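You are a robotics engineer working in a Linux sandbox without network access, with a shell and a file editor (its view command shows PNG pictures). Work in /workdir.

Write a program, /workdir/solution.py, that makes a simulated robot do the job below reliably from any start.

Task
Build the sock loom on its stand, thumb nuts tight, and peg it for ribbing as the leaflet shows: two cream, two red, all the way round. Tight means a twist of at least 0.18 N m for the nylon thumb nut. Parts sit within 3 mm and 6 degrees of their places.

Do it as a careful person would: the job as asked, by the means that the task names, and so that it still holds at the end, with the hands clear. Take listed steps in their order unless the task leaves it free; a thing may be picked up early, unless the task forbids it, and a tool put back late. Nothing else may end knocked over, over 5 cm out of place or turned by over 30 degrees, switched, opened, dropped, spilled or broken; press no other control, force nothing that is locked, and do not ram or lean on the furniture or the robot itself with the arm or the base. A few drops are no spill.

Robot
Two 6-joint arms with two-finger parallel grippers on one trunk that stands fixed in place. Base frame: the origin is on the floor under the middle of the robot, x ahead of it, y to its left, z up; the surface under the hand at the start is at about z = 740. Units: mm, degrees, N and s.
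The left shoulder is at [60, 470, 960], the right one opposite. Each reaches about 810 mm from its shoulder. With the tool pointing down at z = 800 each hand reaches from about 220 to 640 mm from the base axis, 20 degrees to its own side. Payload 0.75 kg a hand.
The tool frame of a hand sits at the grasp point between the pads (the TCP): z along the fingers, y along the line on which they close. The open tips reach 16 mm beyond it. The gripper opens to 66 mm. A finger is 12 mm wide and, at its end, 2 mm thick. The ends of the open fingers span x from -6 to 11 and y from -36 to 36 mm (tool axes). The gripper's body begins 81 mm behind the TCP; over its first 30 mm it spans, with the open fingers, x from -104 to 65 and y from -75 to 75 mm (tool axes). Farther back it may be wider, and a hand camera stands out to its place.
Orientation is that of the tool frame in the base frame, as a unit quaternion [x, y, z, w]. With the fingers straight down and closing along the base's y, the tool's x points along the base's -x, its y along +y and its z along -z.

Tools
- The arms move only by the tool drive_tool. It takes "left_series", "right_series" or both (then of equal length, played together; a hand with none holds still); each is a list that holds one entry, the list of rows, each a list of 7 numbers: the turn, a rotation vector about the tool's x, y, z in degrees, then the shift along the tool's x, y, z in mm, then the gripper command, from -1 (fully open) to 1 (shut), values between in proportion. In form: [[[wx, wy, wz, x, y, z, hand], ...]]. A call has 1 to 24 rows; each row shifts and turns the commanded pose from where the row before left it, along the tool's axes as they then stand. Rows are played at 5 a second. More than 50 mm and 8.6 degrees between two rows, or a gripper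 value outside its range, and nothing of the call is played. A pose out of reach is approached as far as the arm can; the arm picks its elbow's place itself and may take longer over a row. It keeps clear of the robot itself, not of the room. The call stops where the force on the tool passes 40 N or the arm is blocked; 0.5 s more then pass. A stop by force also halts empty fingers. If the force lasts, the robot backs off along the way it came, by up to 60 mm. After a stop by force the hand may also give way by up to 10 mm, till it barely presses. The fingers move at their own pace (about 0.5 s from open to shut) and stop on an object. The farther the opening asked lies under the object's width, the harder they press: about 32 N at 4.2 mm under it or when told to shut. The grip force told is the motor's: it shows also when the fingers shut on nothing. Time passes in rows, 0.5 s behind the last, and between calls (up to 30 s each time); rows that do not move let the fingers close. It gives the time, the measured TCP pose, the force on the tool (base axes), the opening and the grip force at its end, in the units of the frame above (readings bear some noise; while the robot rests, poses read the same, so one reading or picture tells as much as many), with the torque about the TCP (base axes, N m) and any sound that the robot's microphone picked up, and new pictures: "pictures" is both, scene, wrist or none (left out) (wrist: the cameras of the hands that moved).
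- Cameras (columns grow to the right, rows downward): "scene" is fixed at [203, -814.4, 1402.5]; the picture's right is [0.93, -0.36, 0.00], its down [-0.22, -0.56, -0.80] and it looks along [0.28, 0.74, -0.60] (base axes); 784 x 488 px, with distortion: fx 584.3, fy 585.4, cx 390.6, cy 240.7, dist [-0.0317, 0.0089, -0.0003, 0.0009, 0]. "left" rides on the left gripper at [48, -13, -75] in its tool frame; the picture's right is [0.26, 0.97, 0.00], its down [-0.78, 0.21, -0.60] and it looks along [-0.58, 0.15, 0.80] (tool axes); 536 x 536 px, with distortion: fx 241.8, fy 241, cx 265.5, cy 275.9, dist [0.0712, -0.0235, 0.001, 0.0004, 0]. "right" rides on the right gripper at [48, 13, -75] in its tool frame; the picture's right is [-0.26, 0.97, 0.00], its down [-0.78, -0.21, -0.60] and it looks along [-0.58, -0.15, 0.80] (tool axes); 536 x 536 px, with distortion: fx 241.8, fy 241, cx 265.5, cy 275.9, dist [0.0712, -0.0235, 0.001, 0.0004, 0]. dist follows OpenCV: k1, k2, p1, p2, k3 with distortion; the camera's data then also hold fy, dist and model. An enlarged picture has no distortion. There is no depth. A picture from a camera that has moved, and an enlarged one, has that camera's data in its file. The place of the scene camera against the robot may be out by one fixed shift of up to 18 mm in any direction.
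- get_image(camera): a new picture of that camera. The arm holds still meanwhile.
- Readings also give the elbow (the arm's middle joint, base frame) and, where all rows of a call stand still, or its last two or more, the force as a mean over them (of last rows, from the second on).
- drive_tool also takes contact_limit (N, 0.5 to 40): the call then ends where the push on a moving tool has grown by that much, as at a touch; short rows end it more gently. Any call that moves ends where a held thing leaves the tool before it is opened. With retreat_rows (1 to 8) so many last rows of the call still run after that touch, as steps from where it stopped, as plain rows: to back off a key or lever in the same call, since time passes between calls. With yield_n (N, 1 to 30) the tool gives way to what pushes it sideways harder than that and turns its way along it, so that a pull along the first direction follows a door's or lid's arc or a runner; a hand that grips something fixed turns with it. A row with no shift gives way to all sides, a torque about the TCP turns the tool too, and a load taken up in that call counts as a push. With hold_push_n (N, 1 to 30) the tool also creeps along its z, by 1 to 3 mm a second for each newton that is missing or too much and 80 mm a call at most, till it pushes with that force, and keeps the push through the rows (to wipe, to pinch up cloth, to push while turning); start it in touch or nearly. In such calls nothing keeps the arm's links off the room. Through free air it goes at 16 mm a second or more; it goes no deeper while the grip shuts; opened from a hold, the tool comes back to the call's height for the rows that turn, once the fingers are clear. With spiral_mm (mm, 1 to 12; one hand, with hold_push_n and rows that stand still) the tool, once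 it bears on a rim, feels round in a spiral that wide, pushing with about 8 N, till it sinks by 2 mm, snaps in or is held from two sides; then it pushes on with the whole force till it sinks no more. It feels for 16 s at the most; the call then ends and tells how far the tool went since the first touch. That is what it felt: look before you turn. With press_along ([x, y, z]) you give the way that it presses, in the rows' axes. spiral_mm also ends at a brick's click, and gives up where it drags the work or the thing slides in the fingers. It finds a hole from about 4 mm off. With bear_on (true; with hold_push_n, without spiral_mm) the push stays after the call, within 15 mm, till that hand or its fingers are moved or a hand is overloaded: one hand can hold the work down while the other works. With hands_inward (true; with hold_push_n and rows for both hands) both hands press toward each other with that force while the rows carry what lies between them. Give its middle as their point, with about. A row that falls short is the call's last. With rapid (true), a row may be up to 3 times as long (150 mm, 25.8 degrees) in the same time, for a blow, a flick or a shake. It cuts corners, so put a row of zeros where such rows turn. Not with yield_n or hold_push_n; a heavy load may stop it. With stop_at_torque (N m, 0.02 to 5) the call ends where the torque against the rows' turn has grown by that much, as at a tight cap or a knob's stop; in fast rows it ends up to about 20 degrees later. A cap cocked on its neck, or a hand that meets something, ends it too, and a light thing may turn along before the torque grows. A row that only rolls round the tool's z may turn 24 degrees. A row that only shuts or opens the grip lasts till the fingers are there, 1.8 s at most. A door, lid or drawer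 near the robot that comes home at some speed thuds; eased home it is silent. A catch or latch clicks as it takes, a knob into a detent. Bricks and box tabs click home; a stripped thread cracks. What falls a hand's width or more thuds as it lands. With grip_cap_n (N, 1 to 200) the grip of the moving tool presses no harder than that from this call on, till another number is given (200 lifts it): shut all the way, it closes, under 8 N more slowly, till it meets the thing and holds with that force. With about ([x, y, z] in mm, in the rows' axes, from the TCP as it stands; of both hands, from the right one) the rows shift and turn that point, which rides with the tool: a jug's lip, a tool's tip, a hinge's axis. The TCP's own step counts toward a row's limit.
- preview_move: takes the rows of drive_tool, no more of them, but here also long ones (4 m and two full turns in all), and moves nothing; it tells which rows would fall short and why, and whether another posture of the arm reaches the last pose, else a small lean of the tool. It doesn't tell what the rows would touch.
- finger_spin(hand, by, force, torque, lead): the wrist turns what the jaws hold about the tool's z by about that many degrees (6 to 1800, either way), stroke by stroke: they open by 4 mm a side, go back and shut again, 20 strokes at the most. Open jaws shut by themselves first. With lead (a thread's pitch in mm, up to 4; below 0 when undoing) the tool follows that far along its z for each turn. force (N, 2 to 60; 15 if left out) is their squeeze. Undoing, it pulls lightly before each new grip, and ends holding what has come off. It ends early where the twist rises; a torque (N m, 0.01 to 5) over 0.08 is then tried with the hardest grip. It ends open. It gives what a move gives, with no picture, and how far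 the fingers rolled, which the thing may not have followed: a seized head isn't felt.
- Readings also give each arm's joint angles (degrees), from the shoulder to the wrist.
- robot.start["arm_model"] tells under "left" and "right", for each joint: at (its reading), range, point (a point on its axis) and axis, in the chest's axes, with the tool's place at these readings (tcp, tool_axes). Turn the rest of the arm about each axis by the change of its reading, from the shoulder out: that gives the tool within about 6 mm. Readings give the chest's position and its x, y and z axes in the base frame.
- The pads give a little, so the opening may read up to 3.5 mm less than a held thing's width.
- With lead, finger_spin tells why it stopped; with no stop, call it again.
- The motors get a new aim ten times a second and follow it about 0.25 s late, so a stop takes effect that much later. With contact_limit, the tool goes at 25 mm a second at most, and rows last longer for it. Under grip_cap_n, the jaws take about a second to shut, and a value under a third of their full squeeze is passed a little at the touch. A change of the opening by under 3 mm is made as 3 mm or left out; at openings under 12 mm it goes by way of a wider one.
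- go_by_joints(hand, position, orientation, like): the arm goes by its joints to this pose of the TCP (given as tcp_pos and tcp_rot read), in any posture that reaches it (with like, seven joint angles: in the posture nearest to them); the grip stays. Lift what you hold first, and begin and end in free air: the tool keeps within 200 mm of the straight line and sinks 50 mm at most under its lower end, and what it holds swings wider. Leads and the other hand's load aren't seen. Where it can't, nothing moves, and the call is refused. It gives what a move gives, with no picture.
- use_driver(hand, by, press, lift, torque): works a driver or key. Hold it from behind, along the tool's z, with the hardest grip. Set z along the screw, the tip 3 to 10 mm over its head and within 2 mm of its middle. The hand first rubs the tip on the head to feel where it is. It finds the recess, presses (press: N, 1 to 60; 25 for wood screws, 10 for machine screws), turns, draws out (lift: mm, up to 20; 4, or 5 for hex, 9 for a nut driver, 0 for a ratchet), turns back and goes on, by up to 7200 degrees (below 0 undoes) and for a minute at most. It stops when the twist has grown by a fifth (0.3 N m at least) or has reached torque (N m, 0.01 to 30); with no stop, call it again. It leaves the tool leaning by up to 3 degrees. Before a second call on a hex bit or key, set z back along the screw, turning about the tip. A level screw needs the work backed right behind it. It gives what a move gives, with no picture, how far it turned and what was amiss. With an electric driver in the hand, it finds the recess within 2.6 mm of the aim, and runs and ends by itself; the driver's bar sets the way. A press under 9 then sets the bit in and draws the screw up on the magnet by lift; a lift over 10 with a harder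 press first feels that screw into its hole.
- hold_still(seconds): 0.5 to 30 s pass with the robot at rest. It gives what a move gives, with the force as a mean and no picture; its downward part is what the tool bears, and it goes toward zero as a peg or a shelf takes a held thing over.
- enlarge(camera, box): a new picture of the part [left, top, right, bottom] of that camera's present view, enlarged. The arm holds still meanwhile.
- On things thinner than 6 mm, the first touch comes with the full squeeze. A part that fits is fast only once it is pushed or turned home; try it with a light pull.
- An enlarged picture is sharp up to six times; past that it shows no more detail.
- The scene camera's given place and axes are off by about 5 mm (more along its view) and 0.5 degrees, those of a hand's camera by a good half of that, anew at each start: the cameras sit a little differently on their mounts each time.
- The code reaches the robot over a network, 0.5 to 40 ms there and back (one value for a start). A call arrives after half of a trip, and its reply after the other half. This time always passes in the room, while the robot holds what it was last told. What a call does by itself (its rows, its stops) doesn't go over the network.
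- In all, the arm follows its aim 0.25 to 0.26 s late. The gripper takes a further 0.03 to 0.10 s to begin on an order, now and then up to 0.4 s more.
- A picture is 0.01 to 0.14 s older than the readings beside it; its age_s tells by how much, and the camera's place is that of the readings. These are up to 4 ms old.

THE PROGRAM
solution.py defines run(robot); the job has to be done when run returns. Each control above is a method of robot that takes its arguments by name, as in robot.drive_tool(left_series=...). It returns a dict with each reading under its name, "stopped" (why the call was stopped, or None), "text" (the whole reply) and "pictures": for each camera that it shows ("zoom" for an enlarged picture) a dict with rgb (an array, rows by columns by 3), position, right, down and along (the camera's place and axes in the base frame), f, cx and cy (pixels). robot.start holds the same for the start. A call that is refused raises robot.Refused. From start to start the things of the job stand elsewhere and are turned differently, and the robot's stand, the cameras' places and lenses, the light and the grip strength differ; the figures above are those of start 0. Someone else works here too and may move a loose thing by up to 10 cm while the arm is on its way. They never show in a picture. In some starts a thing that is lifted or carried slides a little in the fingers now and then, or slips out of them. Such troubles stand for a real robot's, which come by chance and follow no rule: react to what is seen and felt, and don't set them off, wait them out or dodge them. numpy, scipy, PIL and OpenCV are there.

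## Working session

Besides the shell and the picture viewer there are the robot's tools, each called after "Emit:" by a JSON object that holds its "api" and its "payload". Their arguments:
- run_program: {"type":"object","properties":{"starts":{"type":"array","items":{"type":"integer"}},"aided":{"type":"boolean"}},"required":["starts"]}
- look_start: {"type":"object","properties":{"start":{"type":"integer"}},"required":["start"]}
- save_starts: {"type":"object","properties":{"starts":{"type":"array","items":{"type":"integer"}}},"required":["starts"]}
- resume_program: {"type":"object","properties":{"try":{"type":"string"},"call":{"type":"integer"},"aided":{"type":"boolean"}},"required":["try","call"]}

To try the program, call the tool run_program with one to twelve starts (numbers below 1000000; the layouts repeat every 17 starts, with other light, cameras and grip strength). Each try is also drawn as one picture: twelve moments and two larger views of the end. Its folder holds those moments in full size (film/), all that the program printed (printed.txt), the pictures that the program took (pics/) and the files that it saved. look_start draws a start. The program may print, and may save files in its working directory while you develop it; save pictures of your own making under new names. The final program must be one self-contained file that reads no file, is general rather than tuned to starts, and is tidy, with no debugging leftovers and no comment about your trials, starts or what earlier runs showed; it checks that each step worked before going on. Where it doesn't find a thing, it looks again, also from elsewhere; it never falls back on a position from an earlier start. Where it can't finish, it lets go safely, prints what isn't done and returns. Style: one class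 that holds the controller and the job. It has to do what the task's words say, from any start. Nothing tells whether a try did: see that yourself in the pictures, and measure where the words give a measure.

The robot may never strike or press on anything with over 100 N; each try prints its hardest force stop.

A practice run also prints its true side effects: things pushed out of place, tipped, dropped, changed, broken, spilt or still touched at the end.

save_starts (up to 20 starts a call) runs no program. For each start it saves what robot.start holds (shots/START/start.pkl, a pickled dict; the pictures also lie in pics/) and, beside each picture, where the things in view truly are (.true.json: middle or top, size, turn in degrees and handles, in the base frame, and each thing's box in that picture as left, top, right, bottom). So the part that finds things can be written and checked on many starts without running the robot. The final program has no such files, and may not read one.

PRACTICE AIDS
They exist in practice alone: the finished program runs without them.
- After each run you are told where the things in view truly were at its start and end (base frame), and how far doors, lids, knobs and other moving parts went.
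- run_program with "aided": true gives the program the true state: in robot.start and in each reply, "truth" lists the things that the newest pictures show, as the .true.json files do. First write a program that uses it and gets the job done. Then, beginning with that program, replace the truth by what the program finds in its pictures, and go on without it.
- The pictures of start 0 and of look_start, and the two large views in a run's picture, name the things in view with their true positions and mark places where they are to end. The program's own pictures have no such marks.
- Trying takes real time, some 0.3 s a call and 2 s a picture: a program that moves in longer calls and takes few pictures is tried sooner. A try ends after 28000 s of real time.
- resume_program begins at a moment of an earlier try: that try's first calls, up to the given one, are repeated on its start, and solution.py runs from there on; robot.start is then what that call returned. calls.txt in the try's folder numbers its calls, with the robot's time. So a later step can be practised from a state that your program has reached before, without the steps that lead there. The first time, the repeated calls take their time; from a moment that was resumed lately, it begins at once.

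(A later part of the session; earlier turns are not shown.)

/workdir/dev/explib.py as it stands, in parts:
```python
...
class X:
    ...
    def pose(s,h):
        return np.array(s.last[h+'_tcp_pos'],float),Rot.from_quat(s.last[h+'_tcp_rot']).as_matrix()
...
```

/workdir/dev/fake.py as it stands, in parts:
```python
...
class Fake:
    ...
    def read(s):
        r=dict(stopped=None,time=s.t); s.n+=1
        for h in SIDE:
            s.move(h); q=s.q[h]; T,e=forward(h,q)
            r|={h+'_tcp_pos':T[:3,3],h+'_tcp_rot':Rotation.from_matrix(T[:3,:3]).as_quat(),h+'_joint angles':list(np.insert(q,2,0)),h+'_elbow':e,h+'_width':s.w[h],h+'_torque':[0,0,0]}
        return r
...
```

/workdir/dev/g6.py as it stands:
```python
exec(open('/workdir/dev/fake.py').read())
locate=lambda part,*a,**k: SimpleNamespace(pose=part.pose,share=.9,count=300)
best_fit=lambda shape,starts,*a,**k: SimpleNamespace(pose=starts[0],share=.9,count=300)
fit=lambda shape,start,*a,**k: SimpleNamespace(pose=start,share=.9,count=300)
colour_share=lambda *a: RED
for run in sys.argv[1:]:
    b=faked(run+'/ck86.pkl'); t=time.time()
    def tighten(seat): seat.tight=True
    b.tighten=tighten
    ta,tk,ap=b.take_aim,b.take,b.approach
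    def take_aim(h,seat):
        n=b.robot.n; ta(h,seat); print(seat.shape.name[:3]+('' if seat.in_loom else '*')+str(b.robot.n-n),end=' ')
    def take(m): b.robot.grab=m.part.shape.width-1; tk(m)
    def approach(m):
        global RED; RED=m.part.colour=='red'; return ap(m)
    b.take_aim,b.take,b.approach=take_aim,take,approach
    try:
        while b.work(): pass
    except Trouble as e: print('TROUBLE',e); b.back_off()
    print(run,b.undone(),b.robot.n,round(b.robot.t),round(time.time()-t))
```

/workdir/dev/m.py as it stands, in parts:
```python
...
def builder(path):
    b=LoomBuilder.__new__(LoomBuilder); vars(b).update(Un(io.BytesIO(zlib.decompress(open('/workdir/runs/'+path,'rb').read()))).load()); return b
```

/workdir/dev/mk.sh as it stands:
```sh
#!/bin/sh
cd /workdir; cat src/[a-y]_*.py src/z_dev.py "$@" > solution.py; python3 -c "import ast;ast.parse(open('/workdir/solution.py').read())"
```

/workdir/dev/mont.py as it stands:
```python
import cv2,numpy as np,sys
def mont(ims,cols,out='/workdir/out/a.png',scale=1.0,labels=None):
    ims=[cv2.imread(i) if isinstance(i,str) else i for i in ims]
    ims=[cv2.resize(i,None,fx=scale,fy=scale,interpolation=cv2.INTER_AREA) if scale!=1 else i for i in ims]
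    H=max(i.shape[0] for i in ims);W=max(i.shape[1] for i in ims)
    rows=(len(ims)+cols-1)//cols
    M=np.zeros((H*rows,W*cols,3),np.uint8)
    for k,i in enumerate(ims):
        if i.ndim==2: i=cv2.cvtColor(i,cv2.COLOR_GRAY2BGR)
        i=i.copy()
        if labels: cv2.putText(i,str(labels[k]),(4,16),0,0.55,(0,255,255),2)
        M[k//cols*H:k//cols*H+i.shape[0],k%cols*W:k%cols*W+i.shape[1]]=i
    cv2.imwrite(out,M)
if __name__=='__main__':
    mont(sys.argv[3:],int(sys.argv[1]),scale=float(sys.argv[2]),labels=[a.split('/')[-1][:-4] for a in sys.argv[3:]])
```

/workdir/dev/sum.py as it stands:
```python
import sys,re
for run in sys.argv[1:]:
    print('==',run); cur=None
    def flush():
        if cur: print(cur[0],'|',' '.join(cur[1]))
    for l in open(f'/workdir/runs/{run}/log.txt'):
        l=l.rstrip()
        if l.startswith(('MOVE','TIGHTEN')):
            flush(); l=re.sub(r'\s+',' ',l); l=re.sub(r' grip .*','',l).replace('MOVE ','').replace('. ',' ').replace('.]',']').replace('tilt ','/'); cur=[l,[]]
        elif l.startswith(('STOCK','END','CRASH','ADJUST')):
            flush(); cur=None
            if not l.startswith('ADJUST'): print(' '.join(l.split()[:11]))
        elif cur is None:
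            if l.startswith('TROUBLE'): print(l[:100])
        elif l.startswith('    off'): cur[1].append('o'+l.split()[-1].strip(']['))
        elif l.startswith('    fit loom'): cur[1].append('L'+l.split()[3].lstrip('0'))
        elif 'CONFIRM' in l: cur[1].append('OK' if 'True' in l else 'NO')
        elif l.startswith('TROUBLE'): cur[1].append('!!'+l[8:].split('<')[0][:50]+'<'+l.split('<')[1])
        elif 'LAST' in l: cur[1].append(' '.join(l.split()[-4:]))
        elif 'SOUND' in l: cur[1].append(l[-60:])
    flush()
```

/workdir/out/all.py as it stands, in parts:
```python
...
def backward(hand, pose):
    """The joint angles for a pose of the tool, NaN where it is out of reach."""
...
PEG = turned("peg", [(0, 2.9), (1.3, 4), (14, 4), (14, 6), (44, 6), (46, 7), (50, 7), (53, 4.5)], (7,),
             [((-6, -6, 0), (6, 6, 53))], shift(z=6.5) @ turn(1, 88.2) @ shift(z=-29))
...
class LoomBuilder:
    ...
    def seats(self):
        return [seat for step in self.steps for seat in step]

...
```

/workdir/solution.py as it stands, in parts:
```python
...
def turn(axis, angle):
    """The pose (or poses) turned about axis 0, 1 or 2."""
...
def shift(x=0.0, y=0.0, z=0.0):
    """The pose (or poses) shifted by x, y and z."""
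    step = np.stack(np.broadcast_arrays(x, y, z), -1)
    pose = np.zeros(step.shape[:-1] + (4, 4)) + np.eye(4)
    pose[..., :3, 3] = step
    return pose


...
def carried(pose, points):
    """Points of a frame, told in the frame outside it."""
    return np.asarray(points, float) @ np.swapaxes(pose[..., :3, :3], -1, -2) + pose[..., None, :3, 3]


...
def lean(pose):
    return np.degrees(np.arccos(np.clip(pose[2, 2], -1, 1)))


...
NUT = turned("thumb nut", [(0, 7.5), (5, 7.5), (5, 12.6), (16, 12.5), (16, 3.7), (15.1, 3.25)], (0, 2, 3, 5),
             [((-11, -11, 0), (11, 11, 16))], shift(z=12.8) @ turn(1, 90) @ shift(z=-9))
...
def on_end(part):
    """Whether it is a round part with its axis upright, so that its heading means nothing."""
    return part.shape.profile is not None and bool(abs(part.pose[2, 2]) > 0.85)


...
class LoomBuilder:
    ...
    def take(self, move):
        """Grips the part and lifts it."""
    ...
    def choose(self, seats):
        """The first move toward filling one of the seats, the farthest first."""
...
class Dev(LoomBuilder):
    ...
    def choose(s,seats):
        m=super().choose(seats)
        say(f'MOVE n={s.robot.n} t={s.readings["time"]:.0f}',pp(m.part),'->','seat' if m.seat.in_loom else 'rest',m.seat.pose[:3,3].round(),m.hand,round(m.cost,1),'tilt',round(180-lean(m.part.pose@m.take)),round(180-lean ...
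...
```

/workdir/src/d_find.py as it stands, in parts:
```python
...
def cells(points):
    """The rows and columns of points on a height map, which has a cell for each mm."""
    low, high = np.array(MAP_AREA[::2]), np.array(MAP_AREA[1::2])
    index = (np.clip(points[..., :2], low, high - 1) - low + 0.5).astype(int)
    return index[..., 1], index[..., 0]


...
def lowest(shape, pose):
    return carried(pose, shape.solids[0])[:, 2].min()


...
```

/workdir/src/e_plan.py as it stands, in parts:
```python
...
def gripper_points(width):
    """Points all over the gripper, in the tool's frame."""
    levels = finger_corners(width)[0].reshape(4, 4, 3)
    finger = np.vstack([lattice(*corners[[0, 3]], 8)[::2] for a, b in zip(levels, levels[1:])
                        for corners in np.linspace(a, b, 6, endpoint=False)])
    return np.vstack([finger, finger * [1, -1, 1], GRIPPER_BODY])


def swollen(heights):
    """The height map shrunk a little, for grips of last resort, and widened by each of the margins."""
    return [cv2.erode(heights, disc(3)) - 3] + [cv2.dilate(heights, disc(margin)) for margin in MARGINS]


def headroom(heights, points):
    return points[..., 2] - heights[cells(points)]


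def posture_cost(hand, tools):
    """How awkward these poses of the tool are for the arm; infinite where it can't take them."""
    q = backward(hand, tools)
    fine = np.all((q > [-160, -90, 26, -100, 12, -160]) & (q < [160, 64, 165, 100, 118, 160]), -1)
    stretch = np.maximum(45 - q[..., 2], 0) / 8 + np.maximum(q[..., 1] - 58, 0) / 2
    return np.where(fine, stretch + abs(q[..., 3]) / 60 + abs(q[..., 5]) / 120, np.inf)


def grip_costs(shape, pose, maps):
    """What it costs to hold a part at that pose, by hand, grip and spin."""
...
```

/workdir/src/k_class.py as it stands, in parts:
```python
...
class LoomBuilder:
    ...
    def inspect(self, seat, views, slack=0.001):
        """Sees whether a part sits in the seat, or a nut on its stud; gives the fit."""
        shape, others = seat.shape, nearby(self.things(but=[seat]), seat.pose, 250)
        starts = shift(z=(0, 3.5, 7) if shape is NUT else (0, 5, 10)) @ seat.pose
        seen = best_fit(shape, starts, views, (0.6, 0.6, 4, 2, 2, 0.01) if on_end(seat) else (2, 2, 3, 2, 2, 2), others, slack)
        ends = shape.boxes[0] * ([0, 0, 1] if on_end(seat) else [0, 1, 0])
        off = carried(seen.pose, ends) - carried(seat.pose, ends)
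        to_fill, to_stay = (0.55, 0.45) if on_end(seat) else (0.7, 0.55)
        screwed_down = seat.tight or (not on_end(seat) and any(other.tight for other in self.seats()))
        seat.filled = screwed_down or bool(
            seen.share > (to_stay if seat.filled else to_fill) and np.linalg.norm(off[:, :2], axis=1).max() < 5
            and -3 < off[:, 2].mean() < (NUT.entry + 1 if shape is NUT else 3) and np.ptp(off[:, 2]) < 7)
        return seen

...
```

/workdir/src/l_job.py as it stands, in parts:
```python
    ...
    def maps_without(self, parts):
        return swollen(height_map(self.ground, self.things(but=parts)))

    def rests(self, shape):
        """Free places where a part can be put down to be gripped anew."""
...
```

```bash
cd /workdir; kill -- -$(cat /tmp/bash_jobs.1000/db92c20c4e42/pid); sed -i 's/^colour_share=lambda \*a: RED/colour_share=lambda *a: RED\nrecognise=locate/' dev/g6.py; timeout 300 python3 dev/g6.py 023_start34 024_start36 024_start37 024_start46 024_start47
cat > dev/j3.py <<'EOF'
import re,glob,numpy as np
from scipy.spatial.transform import Rotation as R
ends=dict(peg=[(0,0,0),(0,0,53)],thu=[(0,0,0),(0,0,16)],rai=[(0,-112,0),(0,112,0)],cro=[(-75,0,0),(75,0,0)])
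rows={k:[] for k in ends}
for f in sorted(glob.glob('/workdir/runs/02[34]*/log.txt')):
    L=open(f).read().split('\n')
    for i,l in enumerate(L):
        m=re.match(r'    fit (peg|thumb nut|rail|cross bar) v(\d+)(\+?) (\S+)/(\d+) \[(.*)\]',l)
        if not m: continue
        conf='CONFIRM' in L[i+1]
        if not(conf or m[3]): continue
        ch=np.array(m[6].split(),float); k=m[1][:3]; e=np.array(ends[k],float); off=R.from_rotvec(ch[3:],degrees=True).apply(e)-e+ch[:3]
        sh=float(m[4]); r=(sh,np.linalg.norm(off[:,:2],axis=1).max(),off[:,2].mean(),np.ptp(off[:,2]))
        rows[k].append(r)
        if sh>.55 and (r[1]>3.5 or r[3]>4 or (abs(r[2])>2.3 and k!='thu') or np.linalg.norm(ch[3:])>5): print(f[-14:-8],m[1],m[2],m[3],np.round(r,1),ch,L[i+1] if conf else '')
for k,r in rows.items():
    r=np.array(r); r=r[r[:,0]>.55]; print(k,len(r),np.percentile(r,[0,5,50,95,100],axis=0).T.round(2).tolist())
EOF
python3 dev/j3.py
```

```text
cro1 cro*1 cro3 rai3 rai2 thu1 thu*1 thu1 thu1 thu1 peg1 peg1 peg1 peg1 peg1 peg1 peg1 peg1 peg1 peg1 peg1 peg3 023_start34 [] 361 547 21
cro4 cro*1 cro3 rai3 rai1 thu1 thu*1 thu1 thu1 thu2 peg1 peg*2 peg2 peg1 peg1 peg1 peg1 peg1 peg1 peg3 peg3 peg1 peg1 024_start36 [] 387 607 21
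cro3 cro5 rai2 rai2 thu1 thu1 thu1 thu1 peg1 peg1 peg1 peg1 peg1 peg1 peg1 peg1 peg1 peg2 peg1 peg3 024_start37 [] 340 541 12
cro3 cro*1 cro3 rai1 rai*1 rai1 thu1 thu*1 thu1 thu1 thu2 peg1 peg1 peg1 peg1 peg1 peg1 peg1 peg1 peg1 peg1 peg1 peg3 024_start46 [] 377 570 16
cro3 cro4 rai*1 rai3 rai1 thu1 thu1 thu1 thu1 peg1 peg*1 peg1 peg1 peg1 peg1 peg1 peg2 peg1 peg1 peg4 peg1 peg1 024_start47 [] 373 593 21
tart34 peg 1095  [0.8 0.9 3.  0. ] [ 0.2  0.9  3.  -0.  -0.2  0. ]   CONFIRM True
tart39 peg 1023 + [0.7 0.4 2.6 0. ] [-0.4  0.   2.6  0.4  0.5 -0. ] 
tart42 peg 1329 + [0.8 1.2 2.4 0. ] [ 0.3  0.   2.4  1.2 -0.8 -0. ] 
tart47 rail 1010 + [0.8 1.4 0.7 2.8] [  1.   -0.5   0.7  -0.7 -10.1   0.2] 
peg 400 [[0.61, 0.68, 0.83, 0.96, 1.0], [0.09, 0.22, 0.63, 1.44, 1.79], [-1.8, -0.9, 0.4, 1.6, 3.0], [0.0, 0.0, 0.0, 0.01, 0.02]]
thu 296 [[0.57, 0.84, 0.93, 0.98, 0.99], [0.14, 0.32, 0.65, 1.39, 2.16], [-3.2, -0.1, 1.3, 7.7, 8.9], [0.0, 0.0, 0.0, 0.01, 0.02]]
rai 133 [[0.76, 0.84, 0.94, 0.98, 1.0], [0.1, 0.29, 0.91, 1.91, 2.99], [-1.0, -0.64, 0.0, 0.7, 2.1], [0.0, 0.0, 0.39, 1.56, 2.79]]
cro 139 [[0.78, 0.87, 0.95, 0.99, 1.0], [0.13, 0.32, 0.82, 1.73, 1.9], [-0.6, -0.2, 0.6, 1.21, 1.5], [0.0, 0.0, 0.26, 1.05, 1.57]]
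```

```bash
cd /workdir; python3 - <<'EOF'
def sub(path, old, new, count=1):
    s=open(path).read()
    assert s.count(old)==count, (path, old, s.count(old))
    open(path,'w').write(s.replace(old,new))
sub('src/k_class.py','''        ends = shape.boxes[0] * ([0, 0, 1] if on_end(seat) else [0, 1, 0])
        off = carried(seen.pose, ends) - carried(seat.pose, ends)
''','''        marks = shape.solids[0] * ([0, 0, 1] if on_end(seat) else [1, 1, 0])
        off = carried(seen.pose, marks) - carried(seat.pose, marks)
''')
sub('src/k_class.py','''and -3 < off[:, 2].mean() < (NUT.entry + 1 if shape is NUT else 3) and np.ptp(off[:, 2]) < 7)''',
'''and -4.5 < off[:, 2].mean() < (NUT.entry + 1.5 if shape is NUT else 3.2) and np.ptp(off[:, 2]) < 6)''')
EOF
cat > dev/j4.py <<'EOF'
exec(open('/workdir/dev/m.py').read())
for ck in ('024_start36/ck1617.pkl',):
    b=builder(ck); seats=[s for s in b.steps[3]+b.steps[4] if not s.filled]
    try:
        m=b.choose(seats); print(ck,m.cost,m.hand,m.seat.in_loom,m.seat.pose[:3,3].round(),m.take[:3,3].round(1),round(180-lean(m.part.pose@m.take)))
    except Trouble as e: print(ck,e)
b=builder('024_start37/ck762.pkl'); p=[p for p in b.loose if p.shape is NUT][0]; print(p.pose.round(2))
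p.pose=shift(667.2,423.7,760.6)@turn(1,180)
for k in range(3):
    m=b.choose([s for s in b.steps[2] if not s.filled]); print(m.cost,m.hand,m.seat.in_loom,m.seat.pose[:3,3].round(),round(lean(m.seat.pose)),m.take[:3,3].round(1),round(180-lean(m.part.pose@m.take)),round(180-lean(m.seat.pose@m.leave)))
    if m.seat.in_loom: break
    p.pose=m.seat.pose
b=builder('024_start47/ck941.pkl'); p=[p for p in b.loose if p.shape is NUT][0]
p.pose=shift(688.1,429.2,742.5)@turn(1,13.5)
for k in range(3):
    m=b.choose([s for s in b.steps[2] if not s.filled]); print(m.cost,m.hand,m.seat.in_loom,m.seat.pose[:3,3].round(),round(lean(m.seat.pose)),m.take[:3,3].round(1),round(180-lean(m.part.pose@m.take)),round(180-lean(m.seat.pose@m.leave)))
    if m.seat.in_loom: break
    p.pose=m.seat.pose
EOF
python3 dev/j4.py; dev/mk.sh; cp solution.py out/solution_025.py
```

```text
024_start36/ck1617.pkl 95.45401704893686 right False [ 385. -180.  755.] [-11.    0.   28.5] 2
[[ -1.    -0.     0.   667.32]
 [ -0.     1.    -0.   423.75]
 [ -0.    -0.    -1.   760.54]
 [  0.     0.     0.     1.  ]]
40.283065935897795 left False [ 305. -151.  762.] 90 [ 6.8 -8.1  1.8] 45 45
20.08440128892434 right True [397. -58. 797.] 0 [-3.8  0.7 20.3] 46 45
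13.197177471886098 left True [436. -13. 796.] 0 [-1.5  0.  21. ] 17 30
```

Emit:
{"api": "run_program", "payload": {"starts": [53,54,58,64,63,61]}}

```text
start 53: the program ran to its end; ended at 2000 s after 1474 calls; force stops 0; side effects: none; picture: runs/025_start53/film.png
truly, at the start (base frame, mm): loom cross bar middle [427.0, 216.0, 768.0], turned -83.0 degrees; loom cross bar middle [500.0, 295.0, 768.0], turned -90.0 degrees; loom rail middle [565.0, -255.0, 759.0], turned -90.0 degrees; loom rail middle [542.0, -425.0, 759.0], turned -5.0 degrees; knit peg middle [610.0, -162.0, 775.0], turned 84.0 degrees; knit peg middle [616.0, -267.0, 775.0], turned 67.0 degrees; purl peg middle [519.0, -161.0, 775.0], turned -171.0 degrees; purl peg middle [516.0, -201.0, 775.0], turned 65.0 degrees; knit peg middle [645.0, -297.0, 775.0], turned -15.0 degrees; knit peg middle [685.0, -252.0, 766.0], turned 35.0 degrees; purl peg middle [492.0, -134.0, 775.0], turned -87.0 degrees; purl peg middle [526.0, -238.0, 775.0], turned -159.0 degrees; knit peg middle [622.0, -345.0, 775.0], turned 18.0 degrees; knit peg middle [636.0, -208.0, 775.0], turned -113.0 degrees; purl peg middle [641.0, -152.0, 775.0], turned -36.0 degrees; purl peg middle [447.0, -135.0, 775.0], turned -151.0 degrees
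truly, at the end (base frame, mm): loom cross bar middle [480.0, -55.0, 786.0], turned -91.0 degrees; loom cross bar middle [483.0, 85.0, 786.0], turned 89.0 degrees; loom rail middle [517.0, 15.0, 787.0], turned -91.0 degrees; loom rail middle [446.0, 16.0, 787.0], turned 89.0 degrees; knit peg middle [518.0, 50.0, 809.0], turned -28.0 degrees; knit peg middle [518.0, 26.0, 809.0], turned 97.0 degrees; purl peg middle [519.0, -161.0, 775.0], turned -171.0 degrees; purl peg middle [516.0, -201.0, 775.0], turned 65.0 degrees; knit peg middle [469.0, -42.0, 808.0], turned -17.0 degrees; knit peg middle [446.0, 28.0, 809.0], turned 65.0 degrees; purl peg middle [492.0, -134.0, 775.0], turned -87.0 degrees; purl peg middle [526.0, -238.0, 775.0], turned -159.0 degrees; knit peg middle [492.0, -43.0, 808.0], turned 57.0 degrees; knit peg middle [618.0, -212.0, 755.0], turned -58.0 degrees; purl peg middle [641.0, -152.0, 775.0], turned -36.0 degrees; purl peg middle [447.0, -135.0, 775.0], turned -151.0 degrees
Trouble: stopped in row 6 (right hand): the held thing left the tool; the commanded pose is now the measured one
Trouble: no peg can be brought to its seat
Trouble: no peg can be brought to its seat
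Trouble: no peg can be brought to its seat
Trouble: no peg can be brought to its seat
CRASH

start 54: the program ran to its end; ended at 1955 s after 1327 calls; force stops 0; side effects: none; picture: runs/025_start54/film.png
truly, at the start (base frame, mm): loom cross bar middle [345.0, 227.0, 768.0], turned -131.0 degrees; loom cross bar middle [595.0, 258.0, 768.0], turned -178.0 degrees; loom rail middle [491.0, -257.0, 759.0], turned 88.0 degrees; loom rail middle [575.0, -255.0, 759.0], turned -90.0 degrees; knit peg middle [528.0, -273.0, 775.0], turned 1.0 degrees; purl peg middle [390.0, -438.0, 766.0], turned 152.0 degrees; knit peg middle [529.0, -367.0, 775.0], turned -111.0 degrees; knit peg middle [382.0, -136.0, 775.0], turned 101.0 degrees; purl peg middle [434.0, -345.0, 781.0], turned -77.0 degrees; purl peg middle [634.0, -251.0, 766.0], turned -94.0 degrees; knit peg middle [368.0, -213.0, 775.0], turned -69.0 degrees; knit peg middle [635.0, -296.0, 766.0], turned -36.0 degrees; purl peg middle [367.0, -330.0, 775.0], turned -29.0 degrees; purl peg middle [608.0, -147.0, 775.0], turned 125.0 degrees; nylon thumb nut middle [300.0, 365.0, 757.0], turned 46.0 degrees; nylon thumb nut middle [670.0, 423.0, 748.0], turned -103.0 degrees
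truly, at the end (base frame, mm): loom cross bar middle [432.0, 92.0, 786.0], turned 90.0 degrees; loom cross bar middle [432.0, -49.0, 786.0], turned -90.0 degrees; loom rail middle [468.0, 21.0, 787.0], turned -90.0 degrees; loom rail middle [396.0, 21.0, 787.0], turned 90.0 degrees; knit peg middle [396.0, 33.0, 809.0], turned -146.0 degrees; knit peg middle [420.0, -37.0, 808.0], turned -7.0 degrees; purl peg middle [396.0, -15.0, 809.0], turned -118.0 degrees; purl peg middle [469.0, -14.0, 809.0], turned -102.0 degrees; knit peg middle [396.0, 57.0, 809.0], turned -20.0 degrees; knit peg middle [468.0, 58.0, 809.0], turned 94.0 degrees; purl peg middle [420.0, 80.0, 808.0], turned 81.0 degrees; purl peg middle [469.0, 9.0, 809.0], turned -44.0 degrees; knit peg middle [444.0, -37.0, 808.0], turned -59.0 degrees; purl peg middle [396.0, 9.0, 809.0], turned 19.0 degrees; nylon thumb nut middle [396.0, 98.0, 805.0], turned 13.0 degrees; nylon thumb nut middle [396.0, -55.0, 805.0], turned 159.0 degrees
The loom is built and pegged.

start 58: the program ran to its end; ended at 1909 s after 1401 calls; force stops 0; side effects: none; picture: runs/025_start58/film.png
truly, at the start (base frame, mm): loom cross bar middle [313.0, 362.0, 768.0], turned -1.0 degrees; loom cross bar middle [481.0, 363.0, 768.0], turned -81.0 degrees; loom rail middle [523.0, -193.0, 759.0], turned 92.0 degrees; loom rail middle [575.0, -205.0, 759.0], turned -90.0 degrees; knit peg middle [524.0, -341.0, 775.0], turned 62.0 degrees; knit peg middle [366.0, -197.0, 775.0], turned 164.0 degrees; purl peg middle [441.0, -326.0, 775.0], turned -122.0 degrees; purl peg middle [423.0, -368.0, 775.0], turned -56.0 degrees; knit peg middle [396.0, -295.0, 781.0], turned -90.0 degrees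; knit peg middle [481.0, -336.0, 775.0], turned 18.0 degrees; purl peg middle [612.0, -166.0, 775.0], turned -68.0 degrees; purl peg middle [484.0, -137.0, 775.0], turned 92.0 degrees; knit peg middle [485.0, -372.0, 775.0], turned -145.0 degrees; knit peg middle [473.0, -285.0, 775.0], turned 130.0 degrees; purl peg middle [481.0, -240.0, 775.0], turned -25.0 degrees; nylon thumb nut middle [366.0, 452.0, 757.0], turned 12.0 degrees
truly, at the end (base frame, mm): loom cross bar middle [433.0, 139.0, 786.0], turned 91.0 degrees; loom cross bar middle [436.0, 0.0, 786.0], turned -89.0 degrees; loom rail middle [399.0, 69.0, 787.0], turned -89.0 degrees; loom rail middle [471.0, 70.0, 787.0], turned -89.0 degrees; knit peg middle [470.0, 82.0, 809.0], turned 85.0 degrees; knit peg middle [424.0, 12.0, 808.0], turned 145.0 degrees; purl peg middle [446.0, 128.0, 808.0], turned 142.0 degrees; purl peg middle [422.0, 127.0, 808.0], turned -175.0 degrees; knit peg middle [448.0, 12.0, 808.0], turned -69.0 degrees; knit peg middle [470.0, 105.0, 809.0], turned 41.0 degrees; purl peg middle [471.0, 58.0, 809.0], turned -27.0 degrees; purl peg middle [472.0, 34.0, 809.0], turned 124.0 degrees; knit peg middle [398.0, 105.0, 809.0], turned -86.0 degrees; knit peg middle [399.0, 81.0, 809.0], turned -177.0 degrees; purl peg middle [400.0, 33.0, 809.0], turned -87.0 degrees; purl peg middle [399.0, 57.0, 809.0], turned 16.0 degrees
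Trouble: stopped in row 6 (left hand): the held thing left the tool; the commanded pose is now the measured one
Trouble: the cross bar is not where it was
The loom is built and pegged.

start 64: the program ran to its end; ended at 2014 s after 1458 calls; force stops 0; side effects: none; picture: runs/025_start64/film.png
truly, at the start (base frame, mm): loom cross bar middle [514.0, 291.0, 768.0], turned 128.0 degrees; loom cross bar middle [334.0, 394.0, 768.0], turned -163.0 degrees; loom rail middle [565.0, -205.0, 759.0], turned -90.0 degrees; loom rail middle [625.0, -205.0, 759.0], turned -90.0 degrees; knit peg middle [667.0, -116.0, 775.0], turned -125.0 degrees; knit peg middle [437.0, -391.0, 766.0], turned 68.0 degrees; purl peg middle [530.0, -190.0, 775.0], turned -159.0 degrees; purl peg middle [520.0, -280.0, 775.0], turned 174.0 degrees; knit peg middle [564.0, -338.0, 775.0], turned 99.0 degrees; knit peg middle [523.0, -362.0, 775.0], turned -69.0 degrees; purl peg middle [417.0, -144.0, 775.0], turned -142.0 degrees; purl peg middle [483.0, -79.0, 775.0], turned 178.0 degrees; knit peg middle [484.0, -188.0, 781.0], turned -27.0 degrees; knit peg middle [526.0, -146.0, 775.0], turned 57.0 degrees; purl peg middle [484.0, -115.0, 781.0], turned -90.0 degrees; purl peg middle [512.0, -224.0, 775.0], turned -41.0 degrees
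truly, at the end (base frame, mm): loom cross bar middle [482.0, 129.0, 786.0], turned 85.0 degrees; loom cross bar middle [471.0, -10.0, 786.0], turned -95.0 degrees; loom rail middle [513.0, 57.0, 787.0], turned -94.0 degrees; loom rail middle [441.0, 62.0, 787.0], turned -94.0 degrees; knit peg middle [514.0, 69.0, 809.0], turned -110.0 degrees; knit peg middle [516.0, 93.0, 809.0], turned 43.0 degrees; purl peg middle [510.0, 22.0, 809.0], turned -123.0 degrees; purl peg middle [439.0, 27.0, 809.0], turned -150.0 degrees; knit peg middle [444.0, 98.0, 809.0], turned 164.0 degrees; knit peg middle [484.0, 1.0, 808.0], turned -34.0 degrees; purl peg middle [494.0, 116.0, 808.0], turned 162.0 degrees; purl peg middle [470.0, 119.0, 808.0], turned -116.0 degrees; knit peg middle [460.0, 3.0, 808.0], turned -41.0 degrees; knit peg middle [443.0, 75.0, 809.0], turned 83.0 degrees; purl peg middle [513.0, 45.0, 809.0], turned -77.0 degrees; purl peg middle [441.0, 50.0, 809.0], turned -7.0 degrees
Trouble: no thumb nut is to be seen
The loom is built and pegged.

start 63: the program ran to its end; ended at 2027 s after 1496 calls; force stops 0; side effects: none; picture: runs/025_start63/film.png
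truly, at the start (base frame, mm): loom cross bar middle [370.0, 208.0, 768.0], turned 58.0 degrees; loom cross bar middle [600.0, 251.0, 768.0], turned 85.0 degrees; loom rail middle [565.0, -305.0, 759.0], turned -90.0 degrees; loom rail middle [621.0, -211.0, 759.0], turned -84.0 degrees; knit peg middle [482.0, -177.0, 775.0], turned 64.0 degrees; knit peg middle [675.0, -336.0, 775.0], turned -170.0 degrees; purl peg middle [504.0, -445.0, 775.0], turned 70.0 degrees; purl peg middle [531.0, -413.0, 775.0], turned -10.0 degrees; knit peg middle [611.0, -376.0, 775.0], turned 3.0 degrees; knit peg middle [435.0, -488.0, 766.0], turned 116.0 degrees; purl peg middle [529.0, -294.0, 775.0], turned -39.0 degrees; purl peg middle [566.0, -442.0, 775.0], turned -8.0 degrees; knit peg middle [471.0, -437.0, 775.0], turned 144.0 degrees; knit peg middle [519.0, -237.0, 775.0], turned 163.0 degrees; purl peg middle [531.0, -200.0, 775.0], turned -160.0 degrees; purl peg middle [416.0, -232.0, 775.0], turned 178.0 degrees
truly, at the end (base frame, mm): loom cross bar middle [483.0, 36.0, 786.0], turned 88.0 degrees; loom cross bar middle [478.0, -104.0, 786.0], turned -92.0 degrees; loom rail middle [516.0, -35.0, 787.0], turned -92.0 degrees; loom rail middle [444.0, -32.0, 787.0], turned 88.0 degrees; knit peg middle [490.0, -92.0, 808.0], turned 72.0 degrees; knit peg middle [445.0, 4.0, 809.0], turned 107.0 degrees; purl peg middle [443.0, -44.0, 809.0], turned 139.0 degrees; purl peg middle [470.0, 25.0, 808.0], turned -2.0 degrees; knit peg middle [517.0, -23.0, 809.0], turned 40.0 degrees; knit peg middle [467.0, -92.0, 808.0], turned 116.0 degrees; purl peg middle [516.0, -47.0, 809.0], turned 8.0 degrees; purl peg middle [495.0, 24.0, 808.0], turned 40.0 degrees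; knit peg middle [445.0, -20.0, 809.0], turned -168.0 degrees; knit peg middle [517.0, 1.0, 809.0], turned -149.0 degrees; purl peg middle [515.0, -71.0, 809.0], turned -122.0 degrees; purl peg middle [443.0, -68.0, 809.0], turned 66.0 degrees
Trouble: the cross bar is not where it was
Trouble: the peg is not where it was
The loom is built and pegged.

start 61: the program ran to its end; ended at 1757 s after 1267 calls; force stops 0; side effects: none; picture: runs/025_start61/film.png
truly, at the start (base frame, mm): loom cross bar middle [450.0, 210.0, 768.0], turned -90.0 degrees; loom cross bar middle [336.0, 290.0, 768.0], turned -97.0 degrees; loom rail middle [515.0, -255.0, 759.0], turned -90.0 degrees; loom rail middle [622.0, -317.0, 759.0], turned -120.0 degrees; knit peg middle [617.0, -127.0, 775.0], turned 92.0 degrees; knit peg middle [475.0, -423.0, 775.0], turned -16.0 degrees; purl peg middle [407.0, -386.0, 775.0], turned -161.0 degrees; purl peg middle [459.0, -149.0, 775.0], turned -81.0 degrees; knit peg middle [380.0, -441.0, 766.0], turned -17.0 degrees; knit peg middle [551.0, -187.0, 775.0], turned -58.0 degrees; purl peg middle [435.0, -201.0, 781.0], turned -179.0 degrees; purl peg middle [479.0, -185.0, 775.0], turned 96.0 degrees; knit peg middle [477.0, -353.0, 775.0], turned -64.0 degrees; knit peg middle [465.0, -241.0, 775.0], turned 167.0 degrees; purl peg middle [561.0, -149.0, 775.0], turned -135.0 degrees; purl peg middle [587.0, -183.0, 775.0], turned 53.0 degrees
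truly, at the end (base frame, mm): loom cross bar middle [436.0, -47.0, 786.0], turned -90.0 degrees; loom cross bar middle [436.0, 93.0, 786.0], turned 90.0 degrees; loom rail middle [400.0, 23.0, 787.0], turned -90.0 degrees; loom rail middle [472.0, 23.0, 787.0], turned -90.0 degrees; knit peg middle [472.0, 59.0, 809.0], turned 141.0 degrees; knit peg middle [424.0, -35.0, 808.0], turned -30.0 degrees; purl peg middle [400.0, -13.0, 809.0], turned -71.0 degrees; purl peg middle [472.0, 11.0, 809.0], turned -52.0 degrees; knit peg middle [401.0, 59.0, 809.0], turned 63.0 degrees; knit peg middle [472.0, 35.0, 809.0], turned -39.0 degrees; purl peg middle [400.0, 10.0, 809.0], turned -147.0 degrees; purl peg middle [424.0, 81.0, 808.0], turned 95.0 degrees; knit peg middle [400.0, 35.0, 809.0], turned -21.0 degrees; knit peg middle [448.0, -35.0, 808.0], turned -173.0 degrees; purl peg middle [448.0, 81.0, 808.0], turned -115.0 degrees; purl peg middle [472.0, -13.0, 809.0], turned 93.0 degrees
The loom is built and pegged.
```

```bash
cd /workdir; python3 dev/sum.py 025_start53 | cut -c1-230; grep -h "^END" runs/025*/log.txt | cut -c1-220
```

```text
== 025_start53
STOCK n=86 t=108 cpu=35 .. .. .... ...... ...... stan(496,23,749) 0.3
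n=86 t=108 cros(510,298,750) -> seat [496 93 767] left 9.5 /0 0 | L.76/241 o o L.85/254 OK
n=110 t=173 cros(437,218,749) -> rest [ 368 -120 747] left 23.1 /30 30 | 
n=126 t=200 cros(368,-120,747) -> seat [496 -47 765] right 10.0 /15 15 | L.72/308 o4.9 o o0.5 OK
n=158 t=243 rail(578,-252,749) -> seat [531 21 777] right 21.0 /45 45 | L.75/236 L.83/232 o22.3 o1.7 o1.2 L.64/247 OK
n=180 t=276 rail(556,-423,749) -> seat [460 24 777] right 12.6 /30 30 | L.83/330 L.90/280 o19.8 o-0.1 L.76/447 OK
n=204 t=309 thum(638,450,748) -> seat [531 99 796] left 9.1 /15 15 | L.88/449 L.90/285 L.80/358 o6.6 L.79/531 OK
TIGHTEN n=229 t=345 [532 98 797] | L.65/421 OK 29 39 39 50
n=432 t=606 thum(500,367,748) -> rest [367 40 749] left 19.1 /0 0 | 
n=447 t=630 thum(367,40,749) -> seat [531 -53 797] right 11.1 /15 15 | L.67/391 L.64/275 L.77/187 o6.6 L.81/259 OK
TIGHTEN n=470 t=663 [533 -52 797] | L.82/243 OK 24 8 44 52
n=671 t=921 thum(587,414,748) -> seat [458 99 797] left 8.3 /0 0 | L.71/340 L.79/283 L.69/346 o6.2 L.73/572 OK
TIGHTEN n=696 t=955 [459 98 797] | L.72/481 OK 19 31 41 48
n=857 t=1176 thum(397,375,748) -> seat [458 -53 797] left 12.7 /30 30 | L.87/575 L.84/336 L.82/297 o6.4 L.79/317 OK
TIGHTEN n=882 t=1215 [457 -53 797] | L.71/391 OK 14 27 49 51
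n=1040 t=1437 peg(629,-264,748) -> seat [528 30 782] right 11.6 /30 30 | L.80/370 L.87/363 o o0.7 L.87/355 OK
n=1062 t=1466 peg(622,-159,748) -> rest [384 140 755] right 38.6 /45 43 | 
n=1078 t=1495 peg(384,140,755)L88 -> seat [528 54 783] left 17.0 /43 45 | L.89/381 L.92/344 o12.1 L.95/361 o6.5 o L.96/299 OK
n=1109 t=1541 peg(635,-341,748) -> seat [503 -41 782] right 8.7 /15 15 | L.76/561 L.75/339 o L.78/366 o5.2 o-0.9 L.79/481 OK
n=1140 t=1582 peg(658,-294,748) -> seat [479 -40 782] right 9.0 /15 15 | L.83/518 L.86/344 o6.1 o-0.4 L.89/442 OK
n=1164 t=1612 peg(648,-204,748) -> seat [457 31 782] right 10.5 /30 30 | !!stopped in row 6 (right hand): the held thing left< play  L.71/4429
STOCK n=1228 t=1667 cpu=46 xx xx TTTT xx..xx ...... stan(492,18,748) -0.9
n=1228 t=1667 peg(698,-249,739) -> seat [457 31 782] right 11.5 /30 30 | L.75/451 L.74/405 o12.8 L.73/374 o8.1 L.74/383 o4.2 o1.4 o1.6 o1.3 L.81/417 OK !!no peg can be brought to its seat < choose  L.69/9248
STOCK n=1315 t=1787 cpu=56 xx xx TTTT xxx.xx ...... stan(492,18,748) -0.8
TROUBLE no peg can be brought to its seat < choose < choose < work < work < build < run < <module>
STOCK n=1368 t=1858 cpu=43 xx xx TTTT xxx.xx ...... stan(492,18,748) -0.9
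TROUBLE no peg can be brought to its seat < choose < choose < work < work < build < run < <module>
STOCK n=1421 t=1928 cpu=39 xx xx TTTT xxx.xx ...... stan(493,18,749) -0.9
TROUBLE no peg can be brought to its seat < choose < choose < work < work < build < run < <module>
STOCK n=1474 t=2000 cpu=39 xx xx TTTT xxx.xx ...... stan(492,18,748) -0.8
TROUBLE no peg can be brought to its seat < too often
CRASH Traceback (most recent call last):
END n=1474 t=2000 real=4235 cpu=325 {'go_by_joints': [26.0, 41.0], 'drive_tool': [1135.0, 3446.0],
END n=1474 t=2000 real=4235 cpu=325 {'go_by_joints': [26.0, 41.0], 'drive_tool': [1135.0, 3446.0], 'enlarge': [313.0, 390.0]} ['a peg is not in place (1x)', 'a red peg is not in place (6x)']
END n=1327 t=1955 real=4091 cpu=148 {'go_by_joints': [27.0, 50.0], 'drive_tool': [1066.0, 3506.0], 'enlarge': [234.0, 341.0]} []
END n=1401 t=1909 real=4037 cpu=175 {'go_by_joints': [29.0, 61.0], 'drive_tool': [1097.0, 3402.0], 'enlarge': [275.0, 362.0]} []
END n=1267 t=1757 real=3758 cpu=128 {'go_by_joints': [27.0, 45.0], 'drive_tool': [1031.0, 3266.0], 'enlarge': [209.0, 267.0]} []
END n=1496 t=2027 real=4100 cpu=201 {'go_by_joints': [32.0, 54.0], 'drive_tool': [1185.0, 3429.0], 'enlarge': [279.0, 383.0]} []
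END n=1458 t=2014 real=4391 cpu=158 {'go_by_joints': [28.0, 52.0], 'drive_tool': [1184.0, 3811.0], 'enlarge': [246.0, 321.0]} []
```

View /workdir/runs/025_start53/film.png

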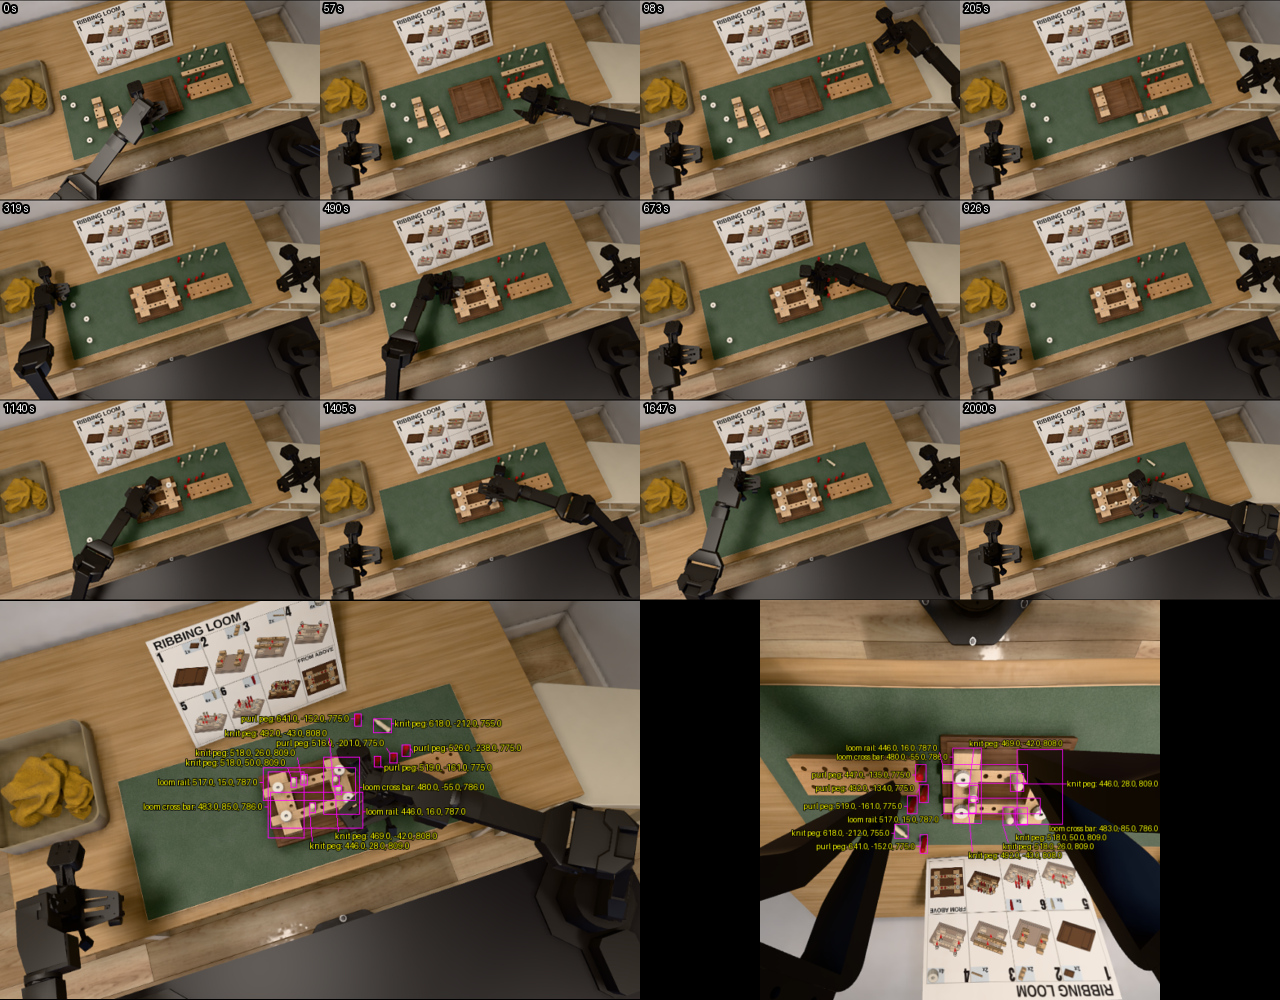

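```bash
cd /workdir; ls runs/025_start53/ck*; grep STOCK runs/025_start53/log.txt | tail -2 | cut -c1-400; cat > dev/j5.py <<'EOF'
exec(open('/workdir/dev/m.py').read())
b=builder('025_start53/ck1315.pkl'); p=[p for p in b.loose if p.colour=='pale'][0]; print(p.pose.round(2),lowest(PEG,p.pose),b.ground[cells(p.pose[:3,3])])
c=grip_costs(PEG,p.pose,b.maps_without([p])); print(c.min(2).round(1))
c=grip_costs(PEG,p.pose,swollen(b.ground)); print('no others',c.min(2).round(1))
seat=[s for s in b.seats() if not s.filled][0]
c=grip_costs(PEG,seat.pose,b.maps_without([p])); print('seat',c.min(2).round(1))
print(len(b.rests(PEG)))
H=b.maps_without([p])[0]; local=gripper_points(PEG.opening); spare=np.interp(-local[:,2],(-10,80),(0,5))
for g in range(6,len(PEG.grips)):
  for si,sp in enumerate(PEG.spins):
    T=p.pose@sp@PEG.grips[g]; tilt=180-lean(T)
    if tilt<52 and abs(T[2,1])<.1:
        P=carried(T,local); h=headroom(H,P)-spare; i=h.argmin()
        print(g,si,round(tilt),posture_cost('right',T).round(1),posture_cost('right',shift(z=60)@T).round(1),backward('right',T).round(),h[i].round(1),local[i].round(),P[i].round(),(h<0).sum(),(P[:,2]-lowest(PEG,p.pose)-spare+1).min().round(1))
EOF
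python3 dev/j5.py
```

```text
runs/025_start53/ck1040.pkl
runs/025_start53/ck1062.pkl
runs/025_start53/ck1078.pkl
runs/025_start53/ck110.pkl
runs/025_start53/ck1109.pkl
runs/025_start53/ck1140.pkl
runs/025_start53/ck1164.pkl
runs/025_start53/ck1228.pkl
runs/025_start53/ck126.pkl
runs/025_start53/ck1262.pkl
runs/025_start53/ck1315.pkl
runs/025_start53/ck1368.pkl
runs/025_start53/ck1421.pkl
runs/025_start53/ck1474.pkl
runs/025_start53/ck158.pkl
runs/025_start53/ck180.pkl
runs/025_start53/ck204.pkl
runs/025_start53/ck229.pkl
runs/025_start53/ck432.pkl
runs/025_start53/ck447.pkl
runs/025_start53/ck470.pkl
runs/025_start53/ck671.pkl
runs/025_start53/ck696.pkl
runs/025_start53/ck857.pkl
runs/025_start53/ck86.pkl
runs/025_start53/ck882.pkl
STOCK n=1421 t=1928 cpu=39 xx xx TTTT xxx.xx ...... stan(493,18,749) -0.9 peg (478,-253,750) 7 pegR(533,-158,748) pegR(539,-236,748) pegR(504,-132,748) pegR(529,-198,748) pegR(654,-149,748) pegR(459,-133,748) peg(653,-195,754)L88
STOCK n=1474 t=2000 cpu=39 xx xx TTTT xxx.xx ...... stan(492,18,748) -0.8 peg (478,-253,750) 7 pegR(459,-133,748) pegR(531,-159,748) pegR(539,-235,748) pegR(653,-149,748) pegR(504,-132,748) pegR(528,-198,748) peg(652,-195,754)L88
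[[  -0.03    0.54   -0.84  652.14]
 [  -0.02   -0.84   -0.54 -194.97]
 [  -1.      0.      0.03  753.84]
 [   0.      0.      0.      1.  ]] 748.2792357750712 748.24744
[[inf inf inf inf inf inf inf inf inf inf inf inf inf inf inf inf inf inf inf]
 [inf inf inf inf inf inf inf inf inf inf inf inf inf inf inf inf inf inf inf]]
no others [[ inf  inf  inf  inf  inf  inf  inf  inf  inf  inf  inf  inf  inf  inf  inf  inf  inf  inf  inf]
 [ inf  inf  inf  inf  inf  inf  inf  inf 67.1  inf  inf  inf  inf  inf  inf  inf  inf  inf  inf]]
seat [[1.6 2.5 0.7 1.4 2.  2.7 4.3 5.  5.  inf inf inf inf inf inf inf inf inf inf]
 [inf inf inf inf 6.3 3.6 7.5 8.3 8.3 inf inf inf inf inf inf inf inf inf inf]]
64
6 0 43 inf inf [22. 47. 89. 80.  7. 92.] -17.2 [-30. -26. -63.] [ 541. -235.  785.] 10 -0.1
7 0 43 inf inf [22. 46. 91. 87.  7. 85.] -22.6 [-30. -26. -55.] [ 541. -235.  779.] 14 0.1
8 0 43 inf inf [22. 46. 90. 82.  8. 90.] -20.2 [-30. -26. -55.] [ 543. -234.  781.] 13 2.5
9 18 2 inf inf [25. nan nan nan nan nan] 4.9 [-1. 11. 16.] [ 623. -201.  750.] 0 2.9
10 18 2 inf inf [25. nan nan nan nan nan] 4.6 [-1. 11. 16.] [ 633. -194.  750.] 0 2.5
11 18 2 inf inf [24. nan nan nan nan nan] 5.3 [-1. 11. 16.] [ 613. -207.  751.] 0 3.3
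12 0 2 inf inf [25. nan nan nan nan nan] 4.9 [ 9. 11. 16.] [ 636. -218.  750.] 0 2.9
13 0 2 inf inf [25. nan nan nan nan nan] 4.5 [ 9. 11. 16.] [ 646. -212.  750.] 0 2.5
14 0 2 inf inf [24. nan nan nan nan nan] 5.3 [ 9. 11. 16.] [ 626. -225.  751.] 0 3.3
15 18 32 inf inf [26. nan nan nan nan nan] -3.6 [-22.  34. -55.] [ 657. -152.  798.] 2 2.0
16 0 32 inf inf [26. nan nan nan nan nan] -3.9 [ 30. -34. -55.] [ 657. -151.  798.] 1 1.5
17 18 47 inf inf [26. nan nan nan nan nan] -75.7 [-106.  -22. -150.] [ 802. -125.  786.] 28 2.0
18 0 47 inf inf [26. nan nan nan nan nan] -9.0 [ 15. -34. -55.] [ 657. -152.  793.] 1 1.3
```

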